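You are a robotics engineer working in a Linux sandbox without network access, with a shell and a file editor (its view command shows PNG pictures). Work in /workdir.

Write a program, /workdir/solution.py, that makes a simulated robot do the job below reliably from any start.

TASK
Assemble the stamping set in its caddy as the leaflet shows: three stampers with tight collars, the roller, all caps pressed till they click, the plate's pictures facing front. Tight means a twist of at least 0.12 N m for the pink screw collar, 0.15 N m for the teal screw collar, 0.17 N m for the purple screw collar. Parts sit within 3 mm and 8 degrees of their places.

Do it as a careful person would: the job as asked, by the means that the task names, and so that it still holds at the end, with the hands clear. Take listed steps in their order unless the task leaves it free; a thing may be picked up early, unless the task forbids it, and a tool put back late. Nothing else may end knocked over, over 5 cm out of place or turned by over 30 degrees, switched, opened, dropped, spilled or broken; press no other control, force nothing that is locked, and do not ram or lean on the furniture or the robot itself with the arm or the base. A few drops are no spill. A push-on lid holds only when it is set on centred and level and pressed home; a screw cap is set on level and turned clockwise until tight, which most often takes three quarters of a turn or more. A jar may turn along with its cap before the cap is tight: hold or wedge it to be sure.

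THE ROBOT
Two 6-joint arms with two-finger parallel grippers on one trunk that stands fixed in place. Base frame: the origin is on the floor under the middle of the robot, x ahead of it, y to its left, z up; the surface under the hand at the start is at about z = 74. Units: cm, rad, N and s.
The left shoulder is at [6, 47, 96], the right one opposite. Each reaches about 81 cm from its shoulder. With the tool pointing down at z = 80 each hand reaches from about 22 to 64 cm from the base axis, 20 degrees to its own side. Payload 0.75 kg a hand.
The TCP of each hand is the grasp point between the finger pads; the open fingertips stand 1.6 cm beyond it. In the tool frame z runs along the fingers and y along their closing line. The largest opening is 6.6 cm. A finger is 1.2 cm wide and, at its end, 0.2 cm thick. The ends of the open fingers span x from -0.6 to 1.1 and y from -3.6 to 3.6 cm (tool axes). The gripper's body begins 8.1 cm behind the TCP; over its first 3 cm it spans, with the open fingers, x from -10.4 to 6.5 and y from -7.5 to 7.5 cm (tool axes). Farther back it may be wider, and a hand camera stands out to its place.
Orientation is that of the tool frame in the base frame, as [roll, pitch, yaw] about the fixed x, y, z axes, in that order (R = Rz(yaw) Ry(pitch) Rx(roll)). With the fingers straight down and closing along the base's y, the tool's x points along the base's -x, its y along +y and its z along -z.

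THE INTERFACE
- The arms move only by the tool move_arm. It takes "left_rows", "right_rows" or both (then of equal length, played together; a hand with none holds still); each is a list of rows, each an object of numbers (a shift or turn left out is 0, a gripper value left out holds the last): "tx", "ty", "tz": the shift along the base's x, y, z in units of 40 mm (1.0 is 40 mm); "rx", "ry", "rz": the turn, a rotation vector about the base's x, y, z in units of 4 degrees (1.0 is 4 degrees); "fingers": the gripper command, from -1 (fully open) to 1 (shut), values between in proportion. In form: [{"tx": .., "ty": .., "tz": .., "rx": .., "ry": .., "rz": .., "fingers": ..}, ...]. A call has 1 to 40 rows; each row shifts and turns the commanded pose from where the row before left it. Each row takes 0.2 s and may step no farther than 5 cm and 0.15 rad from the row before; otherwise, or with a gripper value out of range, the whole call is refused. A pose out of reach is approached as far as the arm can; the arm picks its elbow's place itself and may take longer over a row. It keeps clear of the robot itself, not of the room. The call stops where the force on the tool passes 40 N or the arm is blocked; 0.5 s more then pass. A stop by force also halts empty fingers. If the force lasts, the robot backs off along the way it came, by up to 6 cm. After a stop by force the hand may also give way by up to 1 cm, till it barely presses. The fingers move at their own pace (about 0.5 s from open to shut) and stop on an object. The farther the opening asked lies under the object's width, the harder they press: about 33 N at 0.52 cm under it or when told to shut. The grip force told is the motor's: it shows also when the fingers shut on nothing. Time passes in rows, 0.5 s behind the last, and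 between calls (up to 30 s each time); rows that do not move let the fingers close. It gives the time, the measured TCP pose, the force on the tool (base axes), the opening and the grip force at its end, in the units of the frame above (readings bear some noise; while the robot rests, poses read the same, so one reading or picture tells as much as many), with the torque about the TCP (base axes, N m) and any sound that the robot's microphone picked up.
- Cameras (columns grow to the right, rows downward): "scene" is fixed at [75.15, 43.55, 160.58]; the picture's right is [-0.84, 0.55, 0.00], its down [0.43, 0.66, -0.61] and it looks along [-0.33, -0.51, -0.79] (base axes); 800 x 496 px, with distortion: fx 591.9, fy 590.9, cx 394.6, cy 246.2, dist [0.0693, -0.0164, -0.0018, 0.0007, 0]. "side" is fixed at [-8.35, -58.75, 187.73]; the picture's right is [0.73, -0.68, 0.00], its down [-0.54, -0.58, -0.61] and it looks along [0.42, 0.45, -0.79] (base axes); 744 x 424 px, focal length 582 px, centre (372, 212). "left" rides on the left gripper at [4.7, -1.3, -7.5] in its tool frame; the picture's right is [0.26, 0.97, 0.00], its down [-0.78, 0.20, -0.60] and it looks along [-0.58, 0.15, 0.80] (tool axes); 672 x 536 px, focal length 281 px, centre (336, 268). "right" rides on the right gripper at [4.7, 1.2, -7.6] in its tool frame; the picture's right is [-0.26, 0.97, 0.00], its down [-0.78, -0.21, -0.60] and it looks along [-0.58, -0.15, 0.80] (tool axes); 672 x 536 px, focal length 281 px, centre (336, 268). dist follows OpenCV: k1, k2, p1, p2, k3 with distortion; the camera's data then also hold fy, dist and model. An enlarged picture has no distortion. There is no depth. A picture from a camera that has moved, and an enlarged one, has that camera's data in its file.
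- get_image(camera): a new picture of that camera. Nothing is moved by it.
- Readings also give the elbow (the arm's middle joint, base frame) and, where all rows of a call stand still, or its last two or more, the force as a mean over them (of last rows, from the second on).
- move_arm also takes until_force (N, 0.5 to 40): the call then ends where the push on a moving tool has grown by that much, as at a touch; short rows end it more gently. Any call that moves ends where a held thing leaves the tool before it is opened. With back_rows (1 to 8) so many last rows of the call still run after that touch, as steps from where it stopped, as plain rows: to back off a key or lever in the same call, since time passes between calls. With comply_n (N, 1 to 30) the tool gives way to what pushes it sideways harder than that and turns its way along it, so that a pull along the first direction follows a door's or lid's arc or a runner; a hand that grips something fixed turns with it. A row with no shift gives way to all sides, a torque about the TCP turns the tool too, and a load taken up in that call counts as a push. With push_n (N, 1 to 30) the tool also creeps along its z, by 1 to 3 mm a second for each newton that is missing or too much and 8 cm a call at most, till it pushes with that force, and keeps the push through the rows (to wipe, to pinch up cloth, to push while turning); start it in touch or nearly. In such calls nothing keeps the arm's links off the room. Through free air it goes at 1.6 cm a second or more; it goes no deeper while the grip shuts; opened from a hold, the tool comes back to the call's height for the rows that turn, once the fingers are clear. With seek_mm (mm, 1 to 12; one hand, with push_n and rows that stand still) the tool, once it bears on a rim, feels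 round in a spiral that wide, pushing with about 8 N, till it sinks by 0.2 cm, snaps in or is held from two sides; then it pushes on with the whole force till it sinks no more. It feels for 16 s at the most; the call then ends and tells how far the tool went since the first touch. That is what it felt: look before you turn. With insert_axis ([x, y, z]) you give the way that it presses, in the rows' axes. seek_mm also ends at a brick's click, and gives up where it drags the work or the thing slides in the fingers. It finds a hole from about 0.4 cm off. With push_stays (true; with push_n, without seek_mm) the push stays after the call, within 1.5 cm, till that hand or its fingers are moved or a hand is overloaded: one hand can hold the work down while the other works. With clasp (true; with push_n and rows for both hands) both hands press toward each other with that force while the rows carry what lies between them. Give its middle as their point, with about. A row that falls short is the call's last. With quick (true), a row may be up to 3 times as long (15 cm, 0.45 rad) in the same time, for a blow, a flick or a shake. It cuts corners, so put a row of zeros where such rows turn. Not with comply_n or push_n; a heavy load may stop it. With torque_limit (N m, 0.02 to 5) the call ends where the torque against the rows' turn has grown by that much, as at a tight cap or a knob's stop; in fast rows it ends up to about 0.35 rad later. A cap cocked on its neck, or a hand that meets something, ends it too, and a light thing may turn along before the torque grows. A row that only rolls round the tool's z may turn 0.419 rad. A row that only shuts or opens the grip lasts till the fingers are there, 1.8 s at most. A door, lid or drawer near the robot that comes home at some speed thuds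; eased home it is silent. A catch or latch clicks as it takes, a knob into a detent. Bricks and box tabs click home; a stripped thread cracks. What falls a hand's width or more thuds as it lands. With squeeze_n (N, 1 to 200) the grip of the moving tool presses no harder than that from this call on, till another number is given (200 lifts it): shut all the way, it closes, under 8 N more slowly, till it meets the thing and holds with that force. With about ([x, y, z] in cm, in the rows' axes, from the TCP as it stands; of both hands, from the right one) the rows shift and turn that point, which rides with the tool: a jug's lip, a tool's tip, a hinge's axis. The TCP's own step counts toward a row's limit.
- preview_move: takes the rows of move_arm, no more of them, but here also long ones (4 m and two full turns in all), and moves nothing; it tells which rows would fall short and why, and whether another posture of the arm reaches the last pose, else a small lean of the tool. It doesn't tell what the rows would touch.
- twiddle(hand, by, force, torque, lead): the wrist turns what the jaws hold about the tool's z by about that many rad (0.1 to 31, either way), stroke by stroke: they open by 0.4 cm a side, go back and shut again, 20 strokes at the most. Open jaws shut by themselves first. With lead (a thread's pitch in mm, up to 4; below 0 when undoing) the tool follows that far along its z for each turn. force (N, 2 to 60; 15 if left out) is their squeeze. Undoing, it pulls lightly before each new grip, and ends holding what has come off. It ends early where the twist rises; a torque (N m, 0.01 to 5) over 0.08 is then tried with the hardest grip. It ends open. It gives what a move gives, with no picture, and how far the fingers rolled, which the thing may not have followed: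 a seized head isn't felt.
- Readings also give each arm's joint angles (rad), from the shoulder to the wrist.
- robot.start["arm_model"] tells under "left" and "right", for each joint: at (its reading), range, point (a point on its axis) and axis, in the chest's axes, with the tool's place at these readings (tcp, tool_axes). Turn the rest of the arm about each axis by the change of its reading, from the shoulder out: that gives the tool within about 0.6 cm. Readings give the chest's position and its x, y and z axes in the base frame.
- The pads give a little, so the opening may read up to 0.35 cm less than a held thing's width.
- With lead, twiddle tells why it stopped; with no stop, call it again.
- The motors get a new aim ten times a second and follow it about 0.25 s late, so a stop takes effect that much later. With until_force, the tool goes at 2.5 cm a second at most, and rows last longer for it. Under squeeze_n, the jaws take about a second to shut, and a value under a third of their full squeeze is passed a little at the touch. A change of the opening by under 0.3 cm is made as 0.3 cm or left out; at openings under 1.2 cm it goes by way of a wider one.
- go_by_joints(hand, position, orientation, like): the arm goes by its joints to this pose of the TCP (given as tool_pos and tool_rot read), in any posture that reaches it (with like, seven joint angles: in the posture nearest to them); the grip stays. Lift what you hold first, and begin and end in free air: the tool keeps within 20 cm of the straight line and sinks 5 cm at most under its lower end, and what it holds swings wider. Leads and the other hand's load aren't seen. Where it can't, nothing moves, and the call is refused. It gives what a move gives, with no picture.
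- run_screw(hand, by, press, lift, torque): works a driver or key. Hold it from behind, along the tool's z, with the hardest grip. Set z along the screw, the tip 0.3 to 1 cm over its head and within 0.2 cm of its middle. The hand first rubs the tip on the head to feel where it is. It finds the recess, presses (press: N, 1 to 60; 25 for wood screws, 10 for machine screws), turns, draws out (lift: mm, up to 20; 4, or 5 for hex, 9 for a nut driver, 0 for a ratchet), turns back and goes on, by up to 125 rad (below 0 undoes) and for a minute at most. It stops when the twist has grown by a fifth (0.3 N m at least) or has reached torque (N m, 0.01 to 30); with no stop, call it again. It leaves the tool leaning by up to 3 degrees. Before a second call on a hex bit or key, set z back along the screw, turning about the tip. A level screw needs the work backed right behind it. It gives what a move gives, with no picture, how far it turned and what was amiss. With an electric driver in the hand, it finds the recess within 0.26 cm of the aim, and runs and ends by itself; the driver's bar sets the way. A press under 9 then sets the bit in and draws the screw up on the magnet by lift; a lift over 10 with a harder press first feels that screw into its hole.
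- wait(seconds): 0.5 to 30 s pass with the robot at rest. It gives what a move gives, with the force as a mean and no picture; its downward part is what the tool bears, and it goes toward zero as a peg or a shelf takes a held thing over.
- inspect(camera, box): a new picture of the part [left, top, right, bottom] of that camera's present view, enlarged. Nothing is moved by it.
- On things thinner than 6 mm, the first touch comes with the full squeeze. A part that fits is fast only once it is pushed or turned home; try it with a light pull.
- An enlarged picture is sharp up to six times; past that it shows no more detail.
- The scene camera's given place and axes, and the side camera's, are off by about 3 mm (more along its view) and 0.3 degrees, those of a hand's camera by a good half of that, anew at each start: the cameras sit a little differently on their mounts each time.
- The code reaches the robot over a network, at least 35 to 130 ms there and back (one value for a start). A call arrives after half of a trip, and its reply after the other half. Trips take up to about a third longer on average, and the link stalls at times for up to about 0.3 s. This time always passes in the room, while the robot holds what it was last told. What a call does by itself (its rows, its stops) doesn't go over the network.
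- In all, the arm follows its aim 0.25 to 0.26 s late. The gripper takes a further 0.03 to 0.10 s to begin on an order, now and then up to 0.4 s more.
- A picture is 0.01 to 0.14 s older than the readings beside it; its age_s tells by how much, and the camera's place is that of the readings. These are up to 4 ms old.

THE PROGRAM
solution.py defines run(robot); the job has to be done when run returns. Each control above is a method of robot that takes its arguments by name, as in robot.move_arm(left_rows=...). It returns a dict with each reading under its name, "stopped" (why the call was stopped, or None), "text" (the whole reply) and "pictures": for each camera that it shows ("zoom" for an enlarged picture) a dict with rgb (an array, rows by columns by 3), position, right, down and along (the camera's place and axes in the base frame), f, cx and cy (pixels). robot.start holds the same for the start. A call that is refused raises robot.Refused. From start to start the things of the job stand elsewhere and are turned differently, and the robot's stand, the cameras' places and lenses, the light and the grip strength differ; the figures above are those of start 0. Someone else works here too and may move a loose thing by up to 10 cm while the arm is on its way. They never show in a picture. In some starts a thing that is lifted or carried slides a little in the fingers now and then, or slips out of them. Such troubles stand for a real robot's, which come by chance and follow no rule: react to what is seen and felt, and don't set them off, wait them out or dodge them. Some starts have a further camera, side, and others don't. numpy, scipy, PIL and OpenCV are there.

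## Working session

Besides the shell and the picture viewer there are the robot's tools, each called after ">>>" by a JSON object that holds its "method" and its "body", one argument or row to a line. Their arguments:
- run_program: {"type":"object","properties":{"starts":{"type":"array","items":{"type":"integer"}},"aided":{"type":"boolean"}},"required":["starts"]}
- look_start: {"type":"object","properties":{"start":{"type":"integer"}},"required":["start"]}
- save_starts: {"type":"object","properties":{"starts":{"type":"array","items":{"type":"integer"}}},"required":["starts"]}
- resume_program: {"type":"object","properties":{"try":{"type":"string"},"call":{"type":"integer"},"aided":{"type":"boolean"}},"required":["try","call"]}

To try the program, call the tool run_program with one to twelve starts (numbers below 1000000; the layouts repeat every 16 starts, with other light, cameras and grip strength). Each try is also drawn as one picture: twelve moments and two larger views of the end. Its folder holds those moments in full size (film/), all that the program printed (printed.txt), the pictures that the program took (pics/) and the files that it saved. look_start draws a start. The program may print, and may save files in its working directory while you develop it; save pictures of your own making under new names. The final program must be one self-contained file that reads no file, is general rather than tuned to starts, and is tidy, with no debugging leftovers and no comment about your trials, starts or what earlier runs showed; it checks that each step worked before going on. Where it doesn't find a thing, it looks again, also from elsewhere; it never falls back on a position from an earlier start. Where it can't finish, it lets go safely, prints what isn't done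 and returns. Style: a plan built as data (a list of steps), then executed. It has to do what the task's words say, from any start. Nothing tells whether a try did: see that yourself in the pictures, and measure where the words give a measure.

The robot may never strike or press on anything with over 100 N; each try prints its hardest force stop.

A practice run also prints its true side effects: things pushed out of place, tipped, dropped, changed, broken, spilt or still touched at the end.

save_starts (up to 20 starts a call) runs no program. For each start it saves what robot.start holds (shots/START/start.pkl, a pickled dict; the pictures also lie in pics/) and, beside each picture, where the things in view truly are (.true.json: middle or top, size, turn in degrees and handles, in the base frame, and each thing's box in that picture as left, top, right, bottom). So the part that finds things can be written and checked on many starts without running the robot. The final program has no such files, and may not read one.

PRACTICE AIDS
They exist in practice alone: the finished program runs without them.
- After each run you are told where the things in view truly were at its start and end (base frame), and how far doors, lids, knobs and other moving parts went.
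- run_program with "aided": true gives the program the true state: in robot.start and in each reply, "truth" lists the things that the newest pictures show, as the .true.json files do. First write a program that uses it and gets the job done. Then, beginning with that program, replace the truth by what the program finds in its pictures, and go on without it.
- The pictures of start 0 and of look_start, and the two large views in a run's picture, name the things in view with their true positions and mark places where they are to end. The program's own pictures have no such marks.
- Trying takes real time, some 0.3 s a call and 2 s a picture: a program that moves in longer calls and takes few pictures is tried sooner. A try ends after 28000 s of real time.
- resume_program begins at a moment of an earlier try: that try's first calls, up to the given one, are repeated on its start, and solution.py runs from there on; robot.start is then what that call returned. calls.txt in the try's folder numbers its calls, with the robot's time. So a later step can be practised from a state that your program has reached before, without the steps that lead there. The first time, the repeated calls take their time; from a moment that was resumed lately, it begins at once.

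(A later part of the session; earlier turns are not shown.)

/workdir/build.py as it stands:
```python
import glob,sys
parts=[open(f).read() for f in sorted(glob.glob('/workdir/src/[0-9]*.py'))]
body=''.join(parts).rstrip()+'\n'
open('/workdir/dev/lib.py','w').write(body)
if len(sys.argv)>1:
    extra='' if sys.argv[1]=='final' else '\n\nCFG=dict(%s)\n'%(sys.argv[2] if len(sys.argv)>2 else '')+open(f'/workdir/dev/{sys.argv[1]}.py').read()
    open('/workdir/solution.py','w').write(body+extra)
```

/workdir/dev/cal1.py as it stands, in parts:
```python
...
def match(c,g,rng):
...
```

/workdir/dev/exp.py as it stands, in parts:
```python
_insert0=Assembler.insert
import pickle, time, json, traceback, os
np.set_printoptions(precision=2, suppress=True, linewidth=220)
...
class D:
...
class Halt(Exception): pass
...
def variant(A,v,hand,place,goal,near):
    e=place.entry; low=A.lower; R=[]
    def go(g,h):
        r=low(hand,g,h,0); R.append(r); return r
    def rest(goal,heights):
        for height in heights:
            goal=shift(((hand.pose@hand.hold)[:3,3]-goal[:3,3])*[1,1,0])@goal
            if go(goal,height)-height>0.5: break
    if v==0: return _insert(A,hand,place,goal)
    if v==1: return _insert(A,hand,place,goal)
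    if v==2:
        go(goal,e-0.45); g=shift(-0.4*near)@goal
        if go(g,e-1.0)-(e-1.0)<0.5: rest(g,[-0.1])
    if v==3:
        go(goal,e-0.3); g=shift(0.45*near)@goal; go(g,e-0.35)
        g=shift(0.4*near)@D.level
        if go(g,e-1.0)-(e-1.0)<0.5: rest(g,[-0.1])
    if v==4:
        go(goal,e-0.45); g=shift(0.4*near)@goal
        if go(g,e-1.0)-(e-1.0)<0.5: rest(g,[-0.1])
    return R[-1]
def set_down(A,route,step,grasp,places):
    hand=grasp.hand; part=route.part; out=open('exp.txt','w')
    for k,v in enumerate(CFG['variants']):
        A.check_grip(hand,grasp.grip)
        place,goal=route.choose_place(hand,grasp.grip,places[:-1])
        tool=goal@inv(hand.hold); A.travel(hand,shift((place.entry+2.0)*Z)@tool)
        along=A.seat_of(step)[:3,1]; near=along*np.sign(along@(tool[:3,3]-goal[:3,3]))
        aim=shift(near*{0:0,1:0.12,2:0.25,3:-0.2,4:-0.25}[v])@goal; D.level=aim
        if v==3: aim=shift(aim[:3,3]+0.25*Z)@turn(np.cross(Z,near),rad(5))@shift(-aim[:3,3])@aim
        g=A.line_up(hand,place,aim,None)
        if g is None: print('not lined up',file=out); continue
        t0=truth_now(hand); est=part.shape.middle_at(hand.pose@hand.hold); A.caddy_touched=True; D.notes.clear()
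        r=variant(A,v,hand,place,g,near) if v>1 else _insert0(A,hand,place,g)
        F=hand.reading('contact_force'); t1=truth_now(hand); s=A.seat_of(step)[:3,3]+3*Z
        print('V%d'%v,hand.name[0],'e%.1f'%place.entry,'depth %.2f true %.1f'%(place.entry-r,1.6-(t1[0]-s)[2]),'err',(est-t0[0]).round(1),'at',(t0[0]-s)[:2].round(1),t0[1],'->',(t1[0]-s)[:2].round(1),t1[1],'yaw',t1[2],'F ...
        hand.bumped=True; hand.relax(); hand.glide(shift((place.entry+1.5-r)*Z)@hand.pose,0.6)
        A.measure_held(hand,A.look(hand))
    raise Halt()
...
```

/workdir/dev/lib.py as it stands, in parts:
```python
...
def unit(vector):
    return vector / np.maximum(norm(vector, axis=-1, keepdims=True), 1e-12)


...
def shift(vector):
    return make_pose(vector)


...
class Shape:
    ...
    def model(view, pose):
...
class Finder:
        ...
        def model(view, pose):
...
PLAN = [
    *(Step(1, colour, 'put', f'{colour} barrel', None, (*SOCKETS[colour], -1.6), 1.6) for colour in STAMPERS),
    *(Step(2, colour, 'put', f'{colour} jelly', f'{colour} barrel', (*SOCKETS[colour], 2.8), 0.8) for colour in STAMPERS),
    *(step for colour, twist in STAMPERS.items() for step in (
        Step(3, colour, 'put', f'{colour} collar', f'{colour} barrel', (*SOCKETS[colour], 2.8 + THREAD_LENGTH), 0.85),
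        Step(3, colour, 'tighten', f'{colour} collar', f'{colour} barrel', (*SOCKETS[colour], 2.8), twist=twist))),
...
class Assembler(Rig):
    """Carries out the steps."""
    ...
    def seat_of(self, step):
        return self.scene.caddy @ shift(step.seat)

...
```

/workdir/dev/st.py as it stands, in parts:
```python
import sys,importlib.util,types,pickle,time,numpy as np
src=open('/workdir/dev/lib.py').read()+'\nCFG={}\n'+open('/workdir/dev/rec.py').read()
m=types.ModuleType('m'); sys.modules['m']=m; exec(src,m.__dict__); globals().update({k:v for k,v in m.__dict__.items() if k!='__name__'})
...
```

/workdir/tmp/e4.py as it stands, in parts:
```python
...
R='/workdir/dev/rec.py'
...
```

>>> {"method": "run_program", "body": {
  "starts": [144,147,150,152,145,157],
  "aided": true
}}

```text
start 144: the program ran to its end; ended at 807 s after 563 calls; force stops 0; side effects: set plate is still touched; picture: runs/049_start144/film.png
truly, at the start (base frame, cm): pink stamper barrel middle [60.6, 13.7, 77.4], turned 76.0 degrees; small jelly head middle [37.6, 31.9, 74.9], turned 161.0 degrees; teal stamper barrel middle [65.4, 3.9, 76.6], turned -69.0 degrees; medium jelly head middle [35.2, 5.4, 76.0], turned -17.0 degrees; purple stamper barrel middle [36.9, 21.2, 77.4], turned 19.0 degrees; large jelly head middle [44.8, 18.8, 76.0], turned -59.0 degrees; roller handle middle [64.6, -21.8, 79.8], turned 109.0 degrees; refill roll middle [51.7, -29.2, 77.2], turned -90.0 degrees; winter picture plate middle [37.4, -11.5, 77.8], turned -90.0 degrees; pink screw collar middle [59.0, -21.0, 75.6], turned -90.0 degrees; pink dust cap middle [37.3, -29.5, 75.8], turned -90.0 degrees; teal screw collar middle [44.5, -29.5, 75.6], turned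 -90.0 degrees; teal dust cap middle [37.0, -1.5, 75.8], turned -145.0 degrees; purple screw collar middle [44.5, -21.2, 75.6], turned -90.0 degrees; purple dust cap middle [36.3, 11.6, 75.8], turned -37.0 degrees; yellow end cap middle [51.7, -21.2, 75.4], turned -90.0 degrees
truly, at the end (base frame, cm): pink stamper barrel middle [60.6, 13.7, 77.4], turned 76.0 degrees; small jelly head middle [37.6, 31.9, 74.9], turned 161.0 degrees; teal stamper barrel middle [65.4, 3.9, 76.6], turned -69.0 degrees; medium jelly head middle [35.2, 5.4, 76.0], turned -17.0 degrees; purple stamper barrel middle [36.9, 21.2, 77.4], turned 19.0 degrees; large jelly head middle [44.8, 18.8, 76.0], turned -59.0 degrees; roller handle middle [64.6, -21.8, 79.8], turned 109.0 degrees; refill roll middle [51.7, -29.2, 77.2], turned -90.0 degrees; winter picture plate middle [57.0, -1.6, 81.9], turned -89.0 degrees; pink screw collar middle [59.0, -21.0, 75.6], turned -90.0 degrees; pink dust cap middle [37.3, -29.5, 75.8], turned -90.0 degrees; teal screw collar middle [44.5, -29.5, 75.6], turned -90.0 degrees; teal dust cap middle [37.0, -1.5, 75.8], turned -145.0 degrees; purple screw collar middle [44.5, -21.2, 75.6], turned -90.0 degrees; purple dust cap middle [36.3, 11.6, 75.8], turned -37.0 degrees; yellow end cap middle [51.7, -21.2, 75.4], turned -90.0 degrees
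not parked left
done 22 of 24 calls 563 real 559 []

start 147: the program ran to its end; ended at 868 s after 597 calls; force stops 0; side effects: set plate is still touched; picture: runs/049_start147/film.png
truly, at the start (base frame, cm): pink stamper barrel middle [62.1, 22.0, 77.4], turned -79.0 degrees; small jelly head middle [47.8, 10.1, 76.0], turned 8.0 degrees; teal stamper barrel middle [55.6, 24.1, 77.4], turned 148.0 degrees; medium jelly head middle [44.3, 5.3, 76.0], turned 128.0 degrees; purple stamper barrel middle [35.5, 20.4, 77.4], turned 30.0 degrees; large jelly head middle [35.3, 13.6, 76.0], turned -4.0 degrees; roller handle middle [67.0, -34.7, 79.8], turned 60.0 degrees; refill roll middle [51.9, -33.0, 77.2], turned 138.0 degrees; winter picture plate middle [37.4, -16.5, 77.8], turned -90.0 degrees; pink screw collar middle [59.0, -26.0, 75.6], turned -90.0 degrees; pink dust cap middle [37.5, -32.7, 75.8], turned -93.0 degrees; teal screw collar middle [44.5, -34.5, 75.6], turned -90.0 degrees; teal dust cap middle [37.0, -1.2, 75.8], turned 89.0 degrees; purple screw collar middle [44.5, -26.2, 75.6], turned -90.0 degrees; purple dust cap middle [37.7, 5.0, 75.8], turned -90.0 degrees; yellow end cap middle [51.7, -26.2, 75.4], turned -90.0 degrees
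truly, at the end (base frame, cm): pink stamper barrel middle [62.1, 22.0, 77.4], turned -79.0 degrees; small jelly head middle [47.8, 10.1, 76.0], turned 8.0 degrees; teal stamper barrel middle [55.6, 24.1, 77.4], turned 148.0 degrees; medium jelly head middle [44.3, 5.3, 76.0], turned 128.0 degrees; purple stamper barrel middle [35.5, 20.4, 77.4], turned 30.0 degrees; large jelly head middle [35.3, 13.6, 76.0], turned -4.0 degrees; roller handle middle [67.0, -34.7, 79.8], turned 60.0 degrees; refill roll middle [51.9, -33.0, 77.2], turned 138.0 degrees; winter picture plate middle [57.3, -6.5, 81.4], turned -91.0 degrees; pink screw collar middle [59.0, -26.0, 75.6], turned -90.0 degrees; pink dust cap middle [37.5, -32.7, 75.8], turned -93.0 degrees; teal screw collar middle [44.5, -34.5, 75.6], turned -90.0 degrees; teal dust cap middle [37.0, -1.2, 75.8], turned 89.0 degrees; purple screw collar middle [44.5, -26.2, 75.6], turned -90.0 degrees; purple dust cap middle [37.7, 5.0, 75.8], turned -90.0 degrees; yellow end cap middle [51.7, -26.2, 75.4], turned -90.0 degrees
not parked right
done 22 of 24 calls 597 real 630 []

start 150: the program ran to its end; ended at 861 s after 578 calls; force stops 0; side effects: set plate is still touched; picture: runs/049_start150/film.png
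truly, at the start (base frame, cm): pink stamper barrel middle [65.0, 12.3, 76.6], turned 11.0 degrees; small jelly head middle [40.4, 18.3, 76.0], turned 147.0 degrees; teal stamper barrel middle [68.5, 22.0, 75.6], turned 79.0 degrees; medium jelly head middle [42.4, 29.2, 76.0], turned -47.0 degrees; purple stamper barrel middle [51.7, 25.2, 77.4], turned -99.0 degrees; large jelly head middle [49.9, 18.3, 76.0], turned -124.0 degrees; roller handle middle [70.5, -31.9, 75.9], turned -110.0 degrees; refill roll middle [51.7, -29.2, 77.2], turned -90.0 degrees; winter picture plate middle [37.4, -11.5, 77.8], turned -90.0 degrees; pink screw collar middle [59.0, -21.0, 75.6], turned -90.0 degrees; pink dust cap middle [37.3, -29.5, 75.8], turned -90.0 degrees; teal screw collar middle [44.5, -29.5, 75.6], turned -90.0 degrees; teal dust cap middle [37.3, 1.0, 75.8], turned -90.0 degrees; purple screw collar middle [45.1, -19.3, 75.6], turned 13.0 degrees; purple dust cap middle [37.3, 8.8, 75.8], turned -160.0 degrees; yellow end cap middle [51.7, -21.2, 75.4], turned -90.0 degrees
truly, at the end (base frame, cm): pink stamper barrel middle [65.0, 12.3, 76.6], turned 11.0 degrees; small jelly head middle [40.4, 18.3, 76.0], turned 147.0 degrees; teal stamper barrel middle [68.5, 22.0, 75.6], turned 79.0 degrees; medium jelly head middle [42.4, 29.2, 76.0], turned -46.0 degrees; purple stamper barrel middle [51.7, 25.2, 77.4], turned -99.0 degrees; large jelly head middle [49.9, 18.3, 76.0], turned -124.0 degrees; roller handle middle [70.5, -31.9, 75.9], turned -110.0 degrees; refill roll middle [51.7, -29.2, 77.2], turned -90.0 degrees; winter picture plate middle [57.1, -1.4, 81.7], turned -90.0 degrees; pink screw collar middle [59.0, -21.0, 75.6], turned -90.0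 degrees; pink dust cap middle [37.3, -29.5, 75.8], turned -90.0 degrees; teal screw collar middle [44.5, -29.5, 75.6], turned -90.0 degrees; teal dust cap middle [37.3, 1.0, 75.8], turned -90.0 degrees; purple screw collar middle [45.1, -19.3, 75.6], turned 13.0 degrees; purple dust cap middle [37.3, 8.8, 75.8], turned -160.0 degrees; yellow end cap middle [51.7, -21.2, 75.4], turned -90.0 degrees
not parked right
done 22 of 24 calls 578 real 589 []

start 152: the program ran to its end; ended at 899 s after 620 calls; force stops 0; side effects: set plate is still touched; picture: runs/049_start152/film.png
truly, at the start (base frame, cm): pink stamper barrel middle [57.5, -9.6, 77.4], turned 97.0 degrees; small jelly head middle [30.1, -0.2, 76.0], turned -18.0 degrees; teal stamper barrel middle [58.3, 12.5, 77.4], turned -132.0 degrees; medium jelly head middle [39.1, 2.9, 76.0], turned -167.0 degrees; purple stamper barrel middle [46.7, 20.2, 77.4], turned -99.0 degrees; large jelly head middle [34.3, 20.0, 76.0], turned -14.0 degrees; roller handle middle [56.4, -31.4, 80.6], turned 166.0 degrees; refill roll middle [46.7, -34.2, 77.2], turned -90.0 degrees; winter picture plate middle [32.4, -16.5, 77.8], turned -90.0 degrees; pink screw collar middle [54.0, -26.0, 75.6], turned -90.0 degrees; pink dust cap middle [31.5, -32.9, 75.8], turned 134.0 degrees; teal screw collar middle [39.5, -34.5, 75.6], turned -90.0 degrees; teal dust cap middle [30.7, -6.4, 75.8], turned 0.0 degrees; purple screw collar middle [39.2, -27.6, 75.6], turned -15.0 degrees; purple dust cap middle [32.7, 5.0, 75.8], turned -90.0 degrees; yellow end cap middle [46.7, -26.2, 75.4], turned -90.0 degrees
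truly, at the end (base frame, cm): pink stamper barrel middle [57.5, -9.6, 77.4], turned 97.0 degrees; small jelly head middle [30.1, -0.2, 76.0], turned -17.0 degrees; teal stamper barrel middle [58.3, 12.5, 77.4], turned -131.0 degrees; medium jelly head middle [39.1, 2.9, 76.0], turned -167.0 degrees; purple stamper barrel middle [46.7, 20.2, 77.4], turned -99.0 degrees; large jelly head middle [34.3, 20.0, 76.0], turned -14.0 degrees; roller handle middle [56.4, -31.4, 80.6], turned 166.0 degrees; refill roll middle [46.7, -34.2, 77.2], turned -90.0 degrees; winter picture plate middle [52.1, -6.5, 81.8], turned -89.0 degrees; pink screw collar middle [54.0, -26.0, 75.6], turned -90.0 degrees; pink dust cap middle [31.5, -32.9, 75.8], turned 134.0 degrees; teal screw collar middle [39.5, -34.5, 75.6], turned -90.0 degrees; teal dust cap middle [30.7, -6.4, 75.8], turned 0.0 degrees; purple screw collar middle [39.2, -27.6, 75.6], turned -15.0 degrees; purple dust cap middle [32.7, 5.0, 75.8], turned -90.0 degrees; yellow end cap middle [46.7, -26.2, 75.4], turned -90.0 degrees
not parked right
done 22 of 24 calls 620 real 646 []

start 145: the program ran to its end; ended at 761 s after 537 calls; force stops 0; side effects: set plate is still touched; picture: runs/049_start145/film.png
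truly, at the start (base frame, cm): pink stamper barrel middle [57.1, 6.2, 77.4], turned 66.0 degrees; small jelly head middle [42.3, 31.3, 74.9], turned -90.0 degrees; teal stamper barrel middle [57.4, 29.4, 77.4], turned -80.0 degrees; medium jelly head middle [34.9, 28.2, 76.0], turned 126.0 degrees; purple stamper barrel middle [32.3, 16.6, 77.4], turned -25.0 degrees; large jelly head middle [45.7, 22.1, 76.0], turned -113.0 degrees; roller handle middle [60.4, -21.8, 79.8], turned 87.0 degrees; refill roll middle [46.9, -31.3, 77.2], turned -90.0 degrees; winter picture plate middle [32.4, -11.5, 77.8], turned -90.0 degrees; pink screw collar middle [54.0, -21.0, 75.6], turned -90.0 degrees; pink dust cap middle [32.3, -29.5, 75.8], turned -90.0 degrees; teal screw collar middle [39.5, -29.5, 75.6], turned -90.0 degrees; teal dust cap middle [31.1, -0.9, 75.8], turned -142.0 degrees; purple screw collar middle [39.5, -21.2, 75.6], turned -90.0 degrees; purple dust cap middle [31.9, 8.2, 75.8], turned 38.0 degrees; yellow end cap middle [46.7, -21.2, 75.4], turned -90.0 degrees
truly, at the end (base frame, cm): pink stamper barrel middle [57.1, 6.2, 77.4], turned 65.0 degrees; small jelly head middle [42.3, 31.3, 74.9], turned -90.0 degrees; teal stamper barrel middle [57.4, 29.4, 77.4], turned -80.0 degrees; medium jelly head middle [34.9, 28.2, 76.0], turned 126.0 degrees; purple stamper barrel middle [32.3, 16.6, 77.4], turned -25.0 degrees; large jelly head middle [45.7, 22.1, 76.0], turned -113.0 degrees; roller handle middle [60.4, -21.8, 79.8], turned 87.0 degrees; refill roll middle [46.9, -31.3, 77.2], turned -90.0 degrees; winter picture plate middle [52.0, -1.4, 81.8], turned -89.0 degrees; pink screw collar middle [54.0, -21.0, 75.6], turned -90.0 degrees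; pink dust cap middle [32.3, -29.5, 75.8], turned -90.0 degrees; teal screw collar middle [39.5, -29.5, 75.6], turned -90.0 degrees; teal dust cap middle [31.1, -0.9, 75.8], turned -142.0 degrees; purple screw collar middle [39.5, -21.2, 75.6], turned -90.0 degrees; purple dust cap middle [31.9, 8.2, 75.8], turned 38.0 degrees; yellow end cap middle [46.7, -21.2, 75.4], turned -90.0 degrees
not parked left
done 22 of 24 calls 537 real 557 []

start 157: the program ran to its end; ended at 698 s after 518 calls; force stops 0; side effects: set plate is still touched; picture: runs/049_start157/film.png
truly, at the start (base frame, cm): pink stamper barrel middle [59.8, 25.2, 76.6], turned -11.0 degrees; small jelly head middle [38.2, 4.0, 76.0], turned 179.0 degrees; teal stamper barrel middle [58.2, -13.3, 77.4], turned 100.0 degrees; medium jelly head middle [37.4, 13.2, 76.0], turned -69.0 degrees; purple stamper barrel middle [31.1, 26.2, 77.0], turned 12.0 degrees; large jelly head middle [31.8, 12.1, 76.0], turned 42.0 degrees; roller handle middle [60.3, -24.4, 79.8], turned 178.0 degrees; refill roll middle [46.7, -34.2, 77.2], turned -90.0 degrees; winter picture plate middle [32.4, -16.5, 77.8], turned -90.0 degrees; pink screw collar middle [54.0, -26.0, 75.6], turned -90.0 degrees; pink dust cap middle [32.3, -34.5, 75.8], turned -90.0 degrees; teal screw collar middle [41.0, -35.2, 75.6], turned 95.0 degrees; teal dust cap middle [32.2, -5.3, 75.8], turned -105.0 degrees; purple screw collar middle [39.5, -26.2, 75.6], turned -90.0 degrees; purple dust cap middle [32.7, 5.0, 75.8], turned -90.0 degrees; yellow end cap middle [45.4, -25.4, 75.4], turned 13.0 degrees
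truly, at the end (base frame, cm): pink stamper barrel middle [59.8, 25.2, 76.6], turned -11.0 degrees; small jelly head middle [38.2, 4.0, 76.0], turned 179.0 degrees; teal stamper barrel middle [58.2, -13.3, 77.4], turned 100.0 degrees; medium jelly head middle [37.4, 13.2, 76.0], turned -69.0 degrees; purple stamper barrel middle [31.2, 26.3, 77.0], turned 11.0 degrees; large jelly head middle [31.8, 12.1, 76.0], turned 42.0 degrees; roller handle middle [60.3, -24.4, 79.8], turned 178.0 degrees; refill roll middle [46.8, -34.2, 77.2], turned -90.0 degrees; winter picture plate middle [52.5, -6.3, 81.7], turned -90.0 degrees; pink screw collar middle [54.0, -26.0, 75.6], turned -90.0 degrees; pink dust cap middle [32.4, -34.5, 75.8], turned -90.0 degrees; teal screw collar middle [41.1, -35.2, 75.6], turned 95.0 degrees; teal dust cap middle [32.2, -5.3, 75.8], turned -105.0 degrees; purple screw collar middle [39.5, -26.2, 75.6], turned -90.0 degrees; purple dust cap middle [32.7, 5.0, 75.8], turned -90.0 degrees; yellow end cap middle [45.4, -25.4, 75.4], turned 13.0 degrees
not parked right
done 22 of 24 calls 518 real 526 []
```

```bash
cd /workdir; cat > dev/ex.py <<'E'
import glob,re,sys,collections
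T=collections.defaultdict(list)
for f in sorted(glob.glob(f'/workdir/runs/{sys.argv[1]}_start*/exp.txt')):
    r=collections.defaultdict(list)
    for l in open(f):
        m=re.match(r'V(\d+) (\w) e(\S+) depth (\S+) true (\S+)',l)
        if m: r[m[1]].append(float(m[4])); T[m[1]].append(float(m[4])); h=m[2]+m[3]
    print(f.split('start')[1][:3],h,' | '.join('V%s '%v+' '.join('%.1f'%x for x in xs) for v,xs in r.items()))
for v,xs in T.items(): print(v,len(xs),'deep',sum(x>0.8 for x in xs),'half',sum(0.33<x<=0.8 for x in xs),'out',sum(x<=0.33 for x in xs))
E
python dev/ex.py 049; sed 's/ \+/ /g' runs/049_start152/exp.txt | head -10; sed 's/ \+/ /g' runs/049_start144/exp.txt | head -10
```

```text
144 l1.1 V0 1.0 0.5 0.3 0.3 | V1 1.0 0.2 0.9 0.7 | V2 0.5 0.4 0.6 0.3 | V3 0.7 0.6 0.4 0.8 | V4 1.2 1.1 1.0 1.1
145 l1.6 V0 1.6 1.5 1.6 1.6 | V1 0.2 0.5 0.8 0.4 | V2 0.5 1.6 0.5 0.6 | V3 1.4 0.3 0.3 1.4 | V4 1.6 0.2 1.5 1.5
147 r1.6 V0 1.4 1.6 0.3 0.5 | V1 0.7 1.6 1.6 1.6 | V2 0.7 0.7 0.7 1.6 | V3 0.7 1.4 1.6 1.6 | V4 1.6 1.6 1.6 0.6
150 r1.1 V0 1.3 0.2 0.7 1.2 | V1 1.1 1.1 0.1 0.2 | V2 0.1 0.7 0.6 0.6 | V3 1.1 0.9 0.2 1.1 | V4 1.1 1.1 1.1 1.1
152 r1.5 V0 0.5 0.6 0.7 0.6 | V1 1.4 0.6 1.6 1.6 | V2 0.7 0.7 0.8 1.6 | V3 1.2 1.6 1.6 1.5 | V4 0.4 1.6 0.4 1.5
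157 r1.6 V0 0.3 0.4 0.4 0.6 | V1 1.5 1.3 0.6 1.4 | V2 1.3 1.3 0.7 0.6 | V3 0.3 -0.0 0.2 0.7 | V4 1.3 1.3 1.4 1.1
0 24 deep 9 half 11 out 4
1 24 deep 13 half 7 out 4
2 24 deep 6 half 16 out 2
3 24 deep 12 half 8 out 4
4 24 deep 20 half 3 out 1
V0 r e1.6 depth 0.51 true 0.6 err [0. 0. 0.2] at [ 0. -0.] 1 -> [ 0.1 -0. ] 4 yaw -90.0 Fz11 32 d-5,13|84 d28,-8
V1 r e1.6 depth 1.40 true 1.5 err [0. 0. 0.1] at [ 0. -0.1] 2 -> [ 0. -0.] 2 yaw -90.0 Fz7 -1 d3,5|-4 d1,-3|30 d3,6
V2 r e1.6 depth 0.67 true 0.7 err [-0.1 -0. 0. ] at [ 0.1 -0.2] 1 -> [ 0.4 -0. ] 7 yaw -90.0 Fz14 4 d-11,9|42 d20,-8|103 d34,-3
V3 r e1.6 depth 1.24 true 1.5 err [-0.1 -0. 0. ] at [ 0.1 -0. ] 6 -> [ 0.1 -0. ] 1 yaw -90.0 Fz4 -4 d-10,12|-28 d-5,15|36 d-1,20|46 d14,-2
V4 r e1.6 depth 0.40 true 0.4 err [-0. -0. 0.] at [0. 0.3] 2 -> [0. 0.2] 2 yaw -90.0 Fz6 13 d-9,9|60 d-9,36
V0 r e1.6 depth 0.62 true 0.6 err [-0. -0.1 0. ] at [0. 0.1] 2 -> [0.2 0.1] 4 yaw -89.0 Fz14 3 d-2,12|73 d30,-1
V1 r e1.6 depth 0.60 true 0.6 err [-0. -0. 0.1] at [ 0. -0.1] 1 -> [0.1 0.1] 2 yaw -89.0 Fz10 23 d-9,21|75 d20,2
V2 r e1.6 depth 0.73 true 0.7 err [ 0. -0. -0.] at [ 0. -0.2] 2 -> [0.3 0.1] 6 yaw -90.0 Fz13 3 d1,5|35 d24,-5|97 d23,-4
V3 r e1.6 depth 1.57 true 1.5 err [-0.1 -0.1 0. ] at [ 0.1 -0. ] 6 -> [ 0. -0.] 2 yaw -90.0 Fz6 -6 d-15,12|-27 d-9,11|-2 d-7,5|13 d-0,0
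V4 r e1.6 depth 1.56 true 1.5 err [-0.1 0. -0. ] at [0.1 0.2] 1 -> [ 0. -0.] 2 yaw -90.0 Fz5 -12 d-6,-14|-25 d-7,8|14 d2,0
V0 l e1.1 depth 0.97 true 1.0 err [-0. -0.1 0.1] at [-0.3 0.1] 8 -> [-0.4 0.1] 8 yaw -90.0 Fz5 2 d-5,2|23 d2,2
V1 l e1.1 depth 0.96 true 1.0 err [-0. 0. 0.] at [-0.3 0.1] 8 -> [-0.4 0.1] 8 yaw -90.0 Fz4 7 d-4,3|24 d4,-6
V2 l e1.1 depth 0.50 true 0.5 err [-0. 0. 0.1] at [-0.3 0.3] 8 -> [-0.2 -0.1] 5 yaw -90.0 Fz9 2 d3,-0|47 d18,1|70 d7,-3
V3 l e1.1 depth 0.67 true 0.7 err [-0. 0.1 -0. ] at [-0.3 -0. ] 10 -> [-0.3 -0. ] 7 yaw -90.0 Fz8 -20 d-12,6|-53 d-12,-21|33 d-0,-22|53 d10,-2
V4 l e1.1 depth 1.22 true 1.2 err [-0. 0. 0.] at [-0.3 -0.2] 7 -> [-0.3 -0. ] 8 yaw -90.0 Fz5 1 d4,4|-7 d-2,-8|-2 d4,-7
V0 l e1.1 depth 0.51 true 0.5 err [-0.1 0.1 -0. ] at [-0.3 -0.1] 8 -> [-0.3 -0.1] 7 yaw -90.0 Fz7 14 d1,-10|69 d11,-7
V1 l e1.1 depth 0.18 true 0.2 err [ 0. -0.1 -0. ] at [-0.4 0.2] 8 -> [ 0.1 -0. ] 8 yaw -90.0 Fz8 33 d17,9|102 d29,-27
V2 l e1.1 depth 0.40 true 0.4 err [-0.1 0. 0. ] at [-0.3 0.2] 8 -> [-0.3 -0.3] 7 yaw -90.0 Fz5 17 d-0,-5|60 d5,-15
V3 l e1.1 depth 0.57 true 0.6 err [-0. 0. 0.] at [-0.3 0.1] 9 -> [-0.2 -0.1] 5 yaw -90.0 Fz9 -14 d-9,10|-20 d-12,-23|43 d6,-37|63 d15,-4
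V4 l e1.1 depth 1.06 true 1.0 err [-0. 0. -0.1] at [-0.4 -0.3] 8 -> [-0.3 -0. ] 8 yaw -90.0 Fz5 -7 d-11,5|3 d-3,-5|14 d1,-2
```

```bash
cd /workdir/dev; python - <<'E'
t=open('/workdir/dev/exp_tail.py').read()
a=t.index("    if v==0: return"); b=t.index("    return R[-1]")
t=t[:a]+'''    home=unit((hand.model.shoulder-goal[:3,3])*[1,1,0]); back=-A.seat_of(PLAN[22])[:3,0]
    sweep={4:0.4*near,5:0.35*near+0.15*back,6:0.3*home,7:0.5*near+0.1*back}[v]
    go(goal,e-0.45); g=shift(sweep)@goal
    if go(g,e-1.0)-(e-1.0)>0.3:
        D.notes.append('RESCUE')
        for pull in (0.3*home,0.3*near):
            g=shift(pull)@g
            if go(g,e-1.0)-(e-1.0)<0.3: break
    if R[-1]-(e-1.0)<0.3: rest(g,[-0.1])
'''+t[b:]
t=t.replace("{0:0,1:0.12,2:0.25,3:-0.2,4:-0.25}","{4:-0.25,5:-0.15,6:0,7:-0.2}")
open('/workdir/dev/exp_tail.py','w').write(t)
s=open('/workdir/dev/rec.py').read()
open('/workdir/dev/exp.py','w').write('_insert0=Assembler.insert\n'+s+t)
E
cd ..; python build.py exp "troubles=2,variants=[4,5,6,7]*6"; for s in 145 147 157; do grep V4 runs/049_start$s/exp.txt | sed 's/ \+/ /g'; done
```

```text
V4 l e1.6 depth 1.58 true 1.6 err [ 0. -0.1 0. ] at [-0.1 -0.2] 0 -> [-0. 0.] 1 yaw -89.0 Fz2 9 d9,-3|12 d-4,-13|12 d1,-6
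V4 l e1.6 depth 0.21 true 0.2 err [-0. -0.1 -0. ] at [-0. -0.2] 0 -> [0.1 0. ] 1 yaw -90.0 Fz8 21 d21,4|79 d21,-33
V4 l e1.6 depth 1.51 true 1.5 err [ 0.1 -0.1 -0.1] at [-0.1 -0.2] 0 -> [-0.1 0.1] 0 yaw -90.0 Fz3 20 d25,4|-9 d-13,-13|19 d1,-4
V4 l e1.6 depth 1.54 true 1.5 err [ 0. -0.1 -0.1] at [-0.1 -0.2] 0 -> [-0.1 0.1] 1 yaw -90.0 Fz4 -9 d-15,3|-5 d-16,-11|16 d3,-3
V4 r e1.6 depth 1.56 true 1.5 err [-0.1 -0. 0.1] at [0.1 0.2] 2 -> [-0. 0.] 1 yaw -90.0 Fz4 -14 d-15,-15|2 d-1,9|14 d-5,2
V4 r e1.6 depth 1.55 true 1.6 err [-0.1 0. -0. ] at [0.1 0.3] 1 -> [-0. 0.] 2 yaw -90.0 Fz6 18 d5,15|3 d-7,9|15 d-8,2
V4 r e1.6 depth 1.56 true 1.6 err [-0. -0. 0.] at [-0. 0.3] 1 -> [-0.1 0. ] 2 yaw -90.0 Fz5 1 d-5,-7|-12 d-18,9|14 d0,4
V4 r e1.6 depth 0.62 true 0.7 err [-0.1 -0. 0.1] at [0.1 0.3] 1 -> [0.1 0. ] 2 yaw -90.0 Fz10 35 d5,17|42 d-4,21|108 d12,2
V4 r e1.6 depth 1.27 true 1.5 err [-0. -0. 0.3] at [-0. 0.2] 2 -> [-0. -0.1] 2 yaw -90.0 Fz4 23 d-5,-6|-2 d-10,2|43 d5,2
V4 r e1.6 depth 1.34 true 1.6 err [-0. -0. 0.2] at [-0. 0.3] 2 -> [0.1 0. ] 1 yaw -90.0 Fz7 27 d10,6|-4 d-8,7|36 d10,2
V4 r e1.6 depth 1.37 true 1.5 err [-0.1 -0.2 0.1] at [0.1 0.4] 3 -> [-0. -0.1] 4 yaw -90.0 Fz4 19 d-11,-1|-1 d-12,-7|33 d2,3
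V4 r e1.6 depth 1.15 true 1.2 err [-0.2 -0.1 0.1] at [0.2 0.3] 2 -> [0.2 0.1] 2 yaw -90.0 Fz7 20 d3,2|20 d1,16|55 d13,6
```

>>> {"method": "run_program", "body": {
  "starts": [156,147,150,158,145],
  "aided": true
}}

```text
start 156: the program ran to its end; ended at 923 s after 637 calls; force stops 0; side effects: set plate is still touched; picture: runs/050_start156/film.png
truly, at the start (base frame, cm): pink stamper barrel middle [65.3, 19.3, 76.6], turned 155.0 degrees; small jelly head middle [45.5, 11.3, 76.0], turned -48.0 degrees; teal stamper barrel middle [66.3, 3.5, 75.6], turned 100.0 degrees; medium jelly head middle [34.7, 23.2, 76.0], turned 101.0 degrees; purple stamper barrel middle [43.0, 18.9, 77.4], turned -127.0 degrees; large jelly head middle [51.1, 24.1, 76.0], turned 99.0 degrees; roller handle middle [66.8, -33.5, 79.8], turned -13.0 degrees; refill roll middle [51.7, -29.2, 77.2], turned -90.0 degrees; winter picture plate middle [37.4, -11.5, 77.8], turned -90.0 degrees; pink screw collar middle [59.0, -21.0, 75.6], turned -90.0 degrees; pink dust cap middle [37.3, -29.5, 75.8], turned -90.0 degrees; teal screw collar middle [44.5, -29.5, 75.6], turned -90.0 degrees; teal dust cap middle [35.6, -1.2, 75.8], turned -42.0 degrees; purple screw collar middle [44.5, -21.2, 75.6], turned -90.0 degrees; purple dust cap middle [37.7, 10.0, 75.8], turned -90.0 degrees; yellow end cap middle [51.7, -21.2, 75.4], turned -90.0 degrees
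truly, at the end (base frame, cm): pink stamper barrel middle [65.3, 19.3, 76.6], turned 155.0 degrees; small jelly head middle [45.5, 11.4, 76.0], turned -48.0 degrees; teal stamper barrel middle [66.3, 3.5, 75.6], turned 100.0 degrees; medium jelly head middle [34.7, 23.2, 76.0], turned 101.0 degrees; purple stamper barrel middle [43.0, 19.0, 77.4], turned -127.0 degrees; large jelly head middle [51.1, 24.2, 76.0], turned 99.0 degrees; roller handle middle [66.8, -33.5, 79.8], turned -13.0 degrees; refill roll middle [51.7, -29.1, 77.2], turned -90.0 degrees; winter picture plate middle [56.6, -1.4, 82.2], turned -90.0 degrees; pink screw collar middle [59.0, -20.9, 75.6], turned -90.0 degrees; pink dust cap middle [37.3, -29.5, 75.8], turned -90.0 degrees; teal screw collar middle [44.5, -29.4, 75.6], turned -90.0 degrees; teal dust cap middle [35.6, -1.2, 75.8], turned -42.0 degrees; purple screw collar middle [44.5, -21.1, 75.6], turned -90.0 degrees; purple dust cap middle [37.7, 10.0, 75.8], turned -90.0 degrees; yellow end cap middle [51.7, -21.1, 75.4], turned -90.0 degrees
not parked left
done 22 of 24 calls 637 real 710 []

start 147: the program ran to its end; ended at 1025 s after 698 calls; force stops 0; side effects: set plate is still touched; picture: runs/050_start147/film.png
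truly, at the start (base frame, cm): pink stamper barrel middle [62.1, 22.0, 77.4], turned -79.0 degrees; small jelly head middle [47.8, 10.1, 76.0], turned 8.0 degrees; teal stamper barrel middle [55.6, 24.1, 77.4], turned 148.0 degrees; medium jelly head middle [44.3, 5.3, 76.0], turned 128.0 degrees; purple stamper barrel middle [35.5, 20.4, 77.4], turned 30.0 degrees; large jelly head middle [35.3, 13.6, 76.0], turned -4.0 degrees; roller handle middle [67.0, -34.7, 79.8], turned 60.0 degrees; refill roll middle [51.9, -33.0, 77.2], turned 138.0 degrees; winter picture plate middle [37.4, -16.5, 77.8], turned -90.0 degrees; pink screw collar middle [59.0, -26.0, 75.6], turned -90.0 degrees; pink dust cap middle [37.5, -32.7, 75.8], turned -93.0 degrees; teal screw collar middle [44.5, -34.5, 75.6], turned -90.0 degrees; teal dust cap middle [37.0, -1.2, 75.8], turned 89.0 degrees; purple screw collar middle [44.5, -26.2, 75.6], turned -90.0 degrees; purple dust cap middle [37.7, 5.0, 75.8], turned -90.0 degrees; yellow end cap middle [51.7, -26.2, 75.4], turned -90.0 degrees
truly, at the end (base frame, cm): pink stamper barrel middle [62.1, 22.0, 77.4], turned -79.0 degrees; small jelly head middle [47.8, 10.1, 76.0], turned 8.0 degrees; teal stamper barrel middle [55.6, 24.1, 77.4], turned 148.0 degrees; medium jelly head middle [44.3, 5.3, 76.0], turned 128.0 degrees; purple stamper barrel middle [35.5, 20.4, 77.4], turned 30.0 degrees; large jelly head middle [35.3, 13.6, 76.0], turned -4.0 degrees; roller handle middle [67.0, -34.7, 79.8], turned 60.0 degrees; refill roll middle [51.9, -33.0, 77.2], turned 138.0 degrees; winter picture plate middle [57.0, -6.6, 81.4], turned -89.0 degrees; pink screw collar middle [59.0, -26.0, 75.6], turned -90.0 degrees; pink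 dust cap middle [37.5, -32.7, 75.8], turned -93.0 degrees; teal screw collar middle [44.5, -34.5, 75.6], turned -90.0 degrees; teal dust cap middle [37.0, -1.2, 75.8], turned 89.0 degrees; purple screw collar middle [44.5, -26.2, 75.6], turned -90.0 degrees; purple dust cap middle [37.7, 5.0, 75.8], turned -90.0 degrees; yellow end cap middle [51.7, -26.2, 75.4], turned -90.0 degrees
not parked right
done 22 of 24 calls 698 real 756 []

start 150: the program ran to its end; ended at 1248 s after 786 calls; force stops 0; side effects: set plate is still touched; picture: runs/050_start150/film.png
truly, at the start (base frame, cm): pink stamper barrel middle [65.0, 12.3, 76.6], turned 11.0 degrees; small jelly head middle [40.4, 18.3, 76.0], turned 147.0 degrees; teal stamper barrel middle [68.5, 22.0, 75.6], turned 79.0 degrees; medium jelly head middle [42.4, 29.2, 76.0], turned -47.0 degrees; purple stamper barrel middle [51.7, 25.2, 77.4], turned -99.0 degrees; large jelly head middle [49.9, 18.3, 76.0], turned -124.0 degrees; roller handle middle [70.5, -31.9, 75.9], turned -110.0 degrees; refill roll middle [51.7, -29.2, 77.2], turned -90.0 degrees; winter picture plate middle [37.4, -11.5, 77.8], turned -90.0 degrees; pink screw collar middle [59.0, -21.0, 75.6], turned -90.0 degrees; pink dust cap middle [37.3, -29.5, 75.8], turned -90.0 degrees; teal screw collar middle [44.5, -29.5, 75.6], turned -90.0 degrees; teal dust cap middle [37.3, 1.0, 75.8], turned -90.0 degrees; purple screw collar middle [45.1, -19.3, 75.6], turned 13.0 degrees; purple dust cap middle [37.3, 8.8, 75.8], turned -160.0 degrees; yellow end cap middle [51.7, -21.2, 75.4], turned -90.0 degrees
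truly, at the end (base frame, cm): pink stamper barrel middle [65.0, 12.3, 76.6], turned 11.0 degrees; small jelly head middle [40.4, 18.3, 76.0], turned 147.0 degrees; teal stamper barrel middle [68.5, 22.0, 75.6], turned 79.0 degrees; medium jelly head middle [42.4, 29.2, 76.0], turned -46.0 degrees; purple stamper barrel middle [51.7, 25.2, 77.4], turned -99.0 degrees; large jelly head middle [49.9, 18.3, 76.0], turned -124.0 degrees; roller handle middle [70.5, -31.9, 75.9], turned -110.0 degrees; refill roll middle [51.7, -29.2, 77.2], turned -90.0 degrees; winter picture plate middle [57.0, -1.5, 81.6], turned -90.0 degrees; pink screw collar middle [59.0, -21.0, 75.6], turned -90.0 degrees; pink dust cap middle [37.3, -29.5, 75.8], turned -90.0 degrees; teal screw collar middle [44.5, -29.5, 75.6], turned -90.0 degrees; teal dust cap middle [37.3, 1.0, 75.8], turned -90.0 degrees; purple screw collar middle [45.1, -19.3, 75.6], turned 13.0 degrees; purple dust cap middle [37.3, 8.8, 75.8], turned -160.0 degrees; yellow end cap middle [51.7, -21.2, 75.4], turned -90.0 degrees
not parked right
done 22 of 24 calls 786 real 854 []

start 158: the program ran to its end; ended at 948 s after 706 calls; force stops 0; side effects: set barrel large is still touched; picture: runs/050_start158/film.png
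truly, at the start (base frame, cm): pink stamper barrel middle [50.5, 21.3, 77.4], turned -94.0 degrees; small jelly head middle [33.9, 18.4, 76.0], turned -98.0 degrees; teal stamper barrel middle [58.2, -20.1, 77.4], turned -36.0 degrees; medium jelly head middle [46.1, 17.4, 76.0], turned 75.0 degrees; purple stamper barrel middle [30.1, 13.7, 77.4], turned -8.0 degrees; large jelly head middle [44.1, 23.1, 76.0], turned 37.0 degrees; roller handle middle [54.0, -34.5, 80.6], turned -90.0 degrees; refill roll middle [46.7, -34.2, 77.2], turned -90.0 degrees; winter picture plate middle [32.4, -16.5, 77.8], turned -90.0 degrees; pink screw collar middle [54.0, -26.0, 75.6], turned -90.0 degrees; pink dust cap middle [32.3, -34.5, 75.8], turned -90.0 degrees; teal screw collar middle [39.5, -34.5, 75.6], turned -90.0 degrees; teal dust cap middle [30.5, -4.2, 75.8], turned -42.0 degrees; purple screw collar middle [39.5, -26.2, 75.6], turned -90.0 degrees; purple dust cap middle [32.7, 5.0, 75.8], turned -90.0 degrees; yellow end cap middle [46.7, -26.2, 75.4], turned -90.0 degrees
truly, at the end (base frame, cm): pink stamper barrel middle [50.5, 21.3, 77.4], turned -94.0 degrees; small jelly head middle [33.9, 18.4, 76.0], turned -97.0 degrees; teal stamper barrel middle [58.2, -20.1, 77.4], turned -36.0 degrees; medium jelly head middle [46.1, 17.4, 76.0], turned 75.0 degrees; purple stamper barrel middle [46.4, -10.4, 81.0], turned -30.0 degrees; large jelly head middle [44.1, 23.1, 76.0], turned 37.0 degrees; roller handle middle [54.0, -34.5, 80.6], turned -90.0 degrees; refill roll middle [46.7, -34.2, 77.2], turned -90.0 degrees; winter picture plate middle [52.0, -6.5, 78.6], turned -90.0 degrees; pink screw collar middle [54.0, -26.0, 75.6], turned -90.0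 degrees; pink dust cap middle [32.3, -34.5, 75.8], turned -90.0 degrees; teal screw collar middle [39.5, -34.5, 75.6], turned -90.0 degrees; teal dust cap middle [30.5, -4.2, 75.8], turned -42.0 degrees; purple screw collar middle [39.5, -26.2, 75.6], turned -90.0 degrees; purple dust cap middle [32.7, 5.0, 75.8], turned -90.0 degrees; yellow end cap middle [46.7, -26.2, 75.4], turned -90.0 degrees
put the plate: matmul: Input operand 0 does not have enough dimensions (has 0, gufunc core with signature (n?,k),(k,m?)->(n?,m?) requires 1)
not parked right
done 0 of 24 calls 706 real 769 ['22#211 matmul: Input operand 0 does not have enough dimensions (has 0, gufunc']

start 145: the program ran to its end; ended at 911 s after 633 calls; force stops 0; side effects: set plate is still touched; picture: runs/050_start145/film.png
truly, at the start (base frame, cm): pink stamper barrel middle [57.1, 6.2, 77.4], turned 66.0 degrees; small jelly head middle [42.3, 31.3, 74.9], turned -90.0 degrees; teal stamper barrel middle [57.4, 29.4, 77.4], turned -80.0 degrees; medium jelly head middle [34.9, 28.2, 76.0], turned 126.0 degrees; purple stamper barrel middle [32.3, 16.6, 77.4], turned -25.0 degrees; large jelly head middle [45.7, 22.1, 76.0], turned -113.0 degrees; roller handle middle [60.4, -21.8, 79.8], turned 87.0 degrees; refill roll middle [46.9, -31.3, 77.2], turned -90.0 degrees; winter picture plate middle [32.4, -11.5, 77.8], turned -90.0 degrees; pink screw collar middle [54.0, -21.0, 75.6], turned -90.0 degrees; pink dust cap middle [32.3, -29.5, 75.8], turned -90.0 degrees; teal screw collar middle [39.5, -29.5, 75.6], turned -90.0 degrees; teal dust cap middle [31.1, -0.9, 75.8], turned -142.0 degrees; purple screw collar middle [39.5, -21.2, 75.6], turned -90.0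 degrees; purple dust cap middle [31.9, 8.2, 75.8], turned 38.0 degrees; yellow end cap middle [46.7, -21.2, 75.4], turned -90.0 degrees
truly, at the end (base frame, cm): pink stamper barrel middle [57.1, 6.2, 77.4], turned 66.0 degrees; small jelly head middle [42.3, 31.3, 74.9], turned -90.0 degrees; teal stamper barrel middle [57.4, 29.4, 77.4], turned -80.0 degrees; medium jelly head middle [34.9, 28.2, 76.0], turned 126.0 degrees; purple stamper barrel middle [32.3, 16.6, 77.4], turned -25.0 degrees; large jelly head middle [45.7, 22.1, 76.0], turned -113.0 degrees; roller handle middle [60.4, -21.8, 79.8], turned 87.0 degrees; refill roll middle [46.9, -31.3, 77.2], turned -90.0 degrees; winter picture plate middle [51.6, -1.0, 81.4], turned -89.0 degrees; pink screw collar middle [54.0, -21.0, 75.6], turned -90.0 degrees; pink dust cap middle [32.3, -29.5, 75.8], turned -90.0 degrees; teal screw collar middle [39.5, -29.5, 75.6], turned -90.0 degrees; teal dust cap middle [31.1, -0.9, 75.8], turned -142.0 degrees; purple screw collar middle [39.5, -21.2, 75.6], turned -90.0 degrees; purple dust cap middle [31.9, 8.2, 75.8], turned 38.0 degrees; yellow end cap middle [46.7, -21.2, 75.4], turned -90.0 degrees
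not parked left
done 22 of 24 calls 633 real 696 []
```

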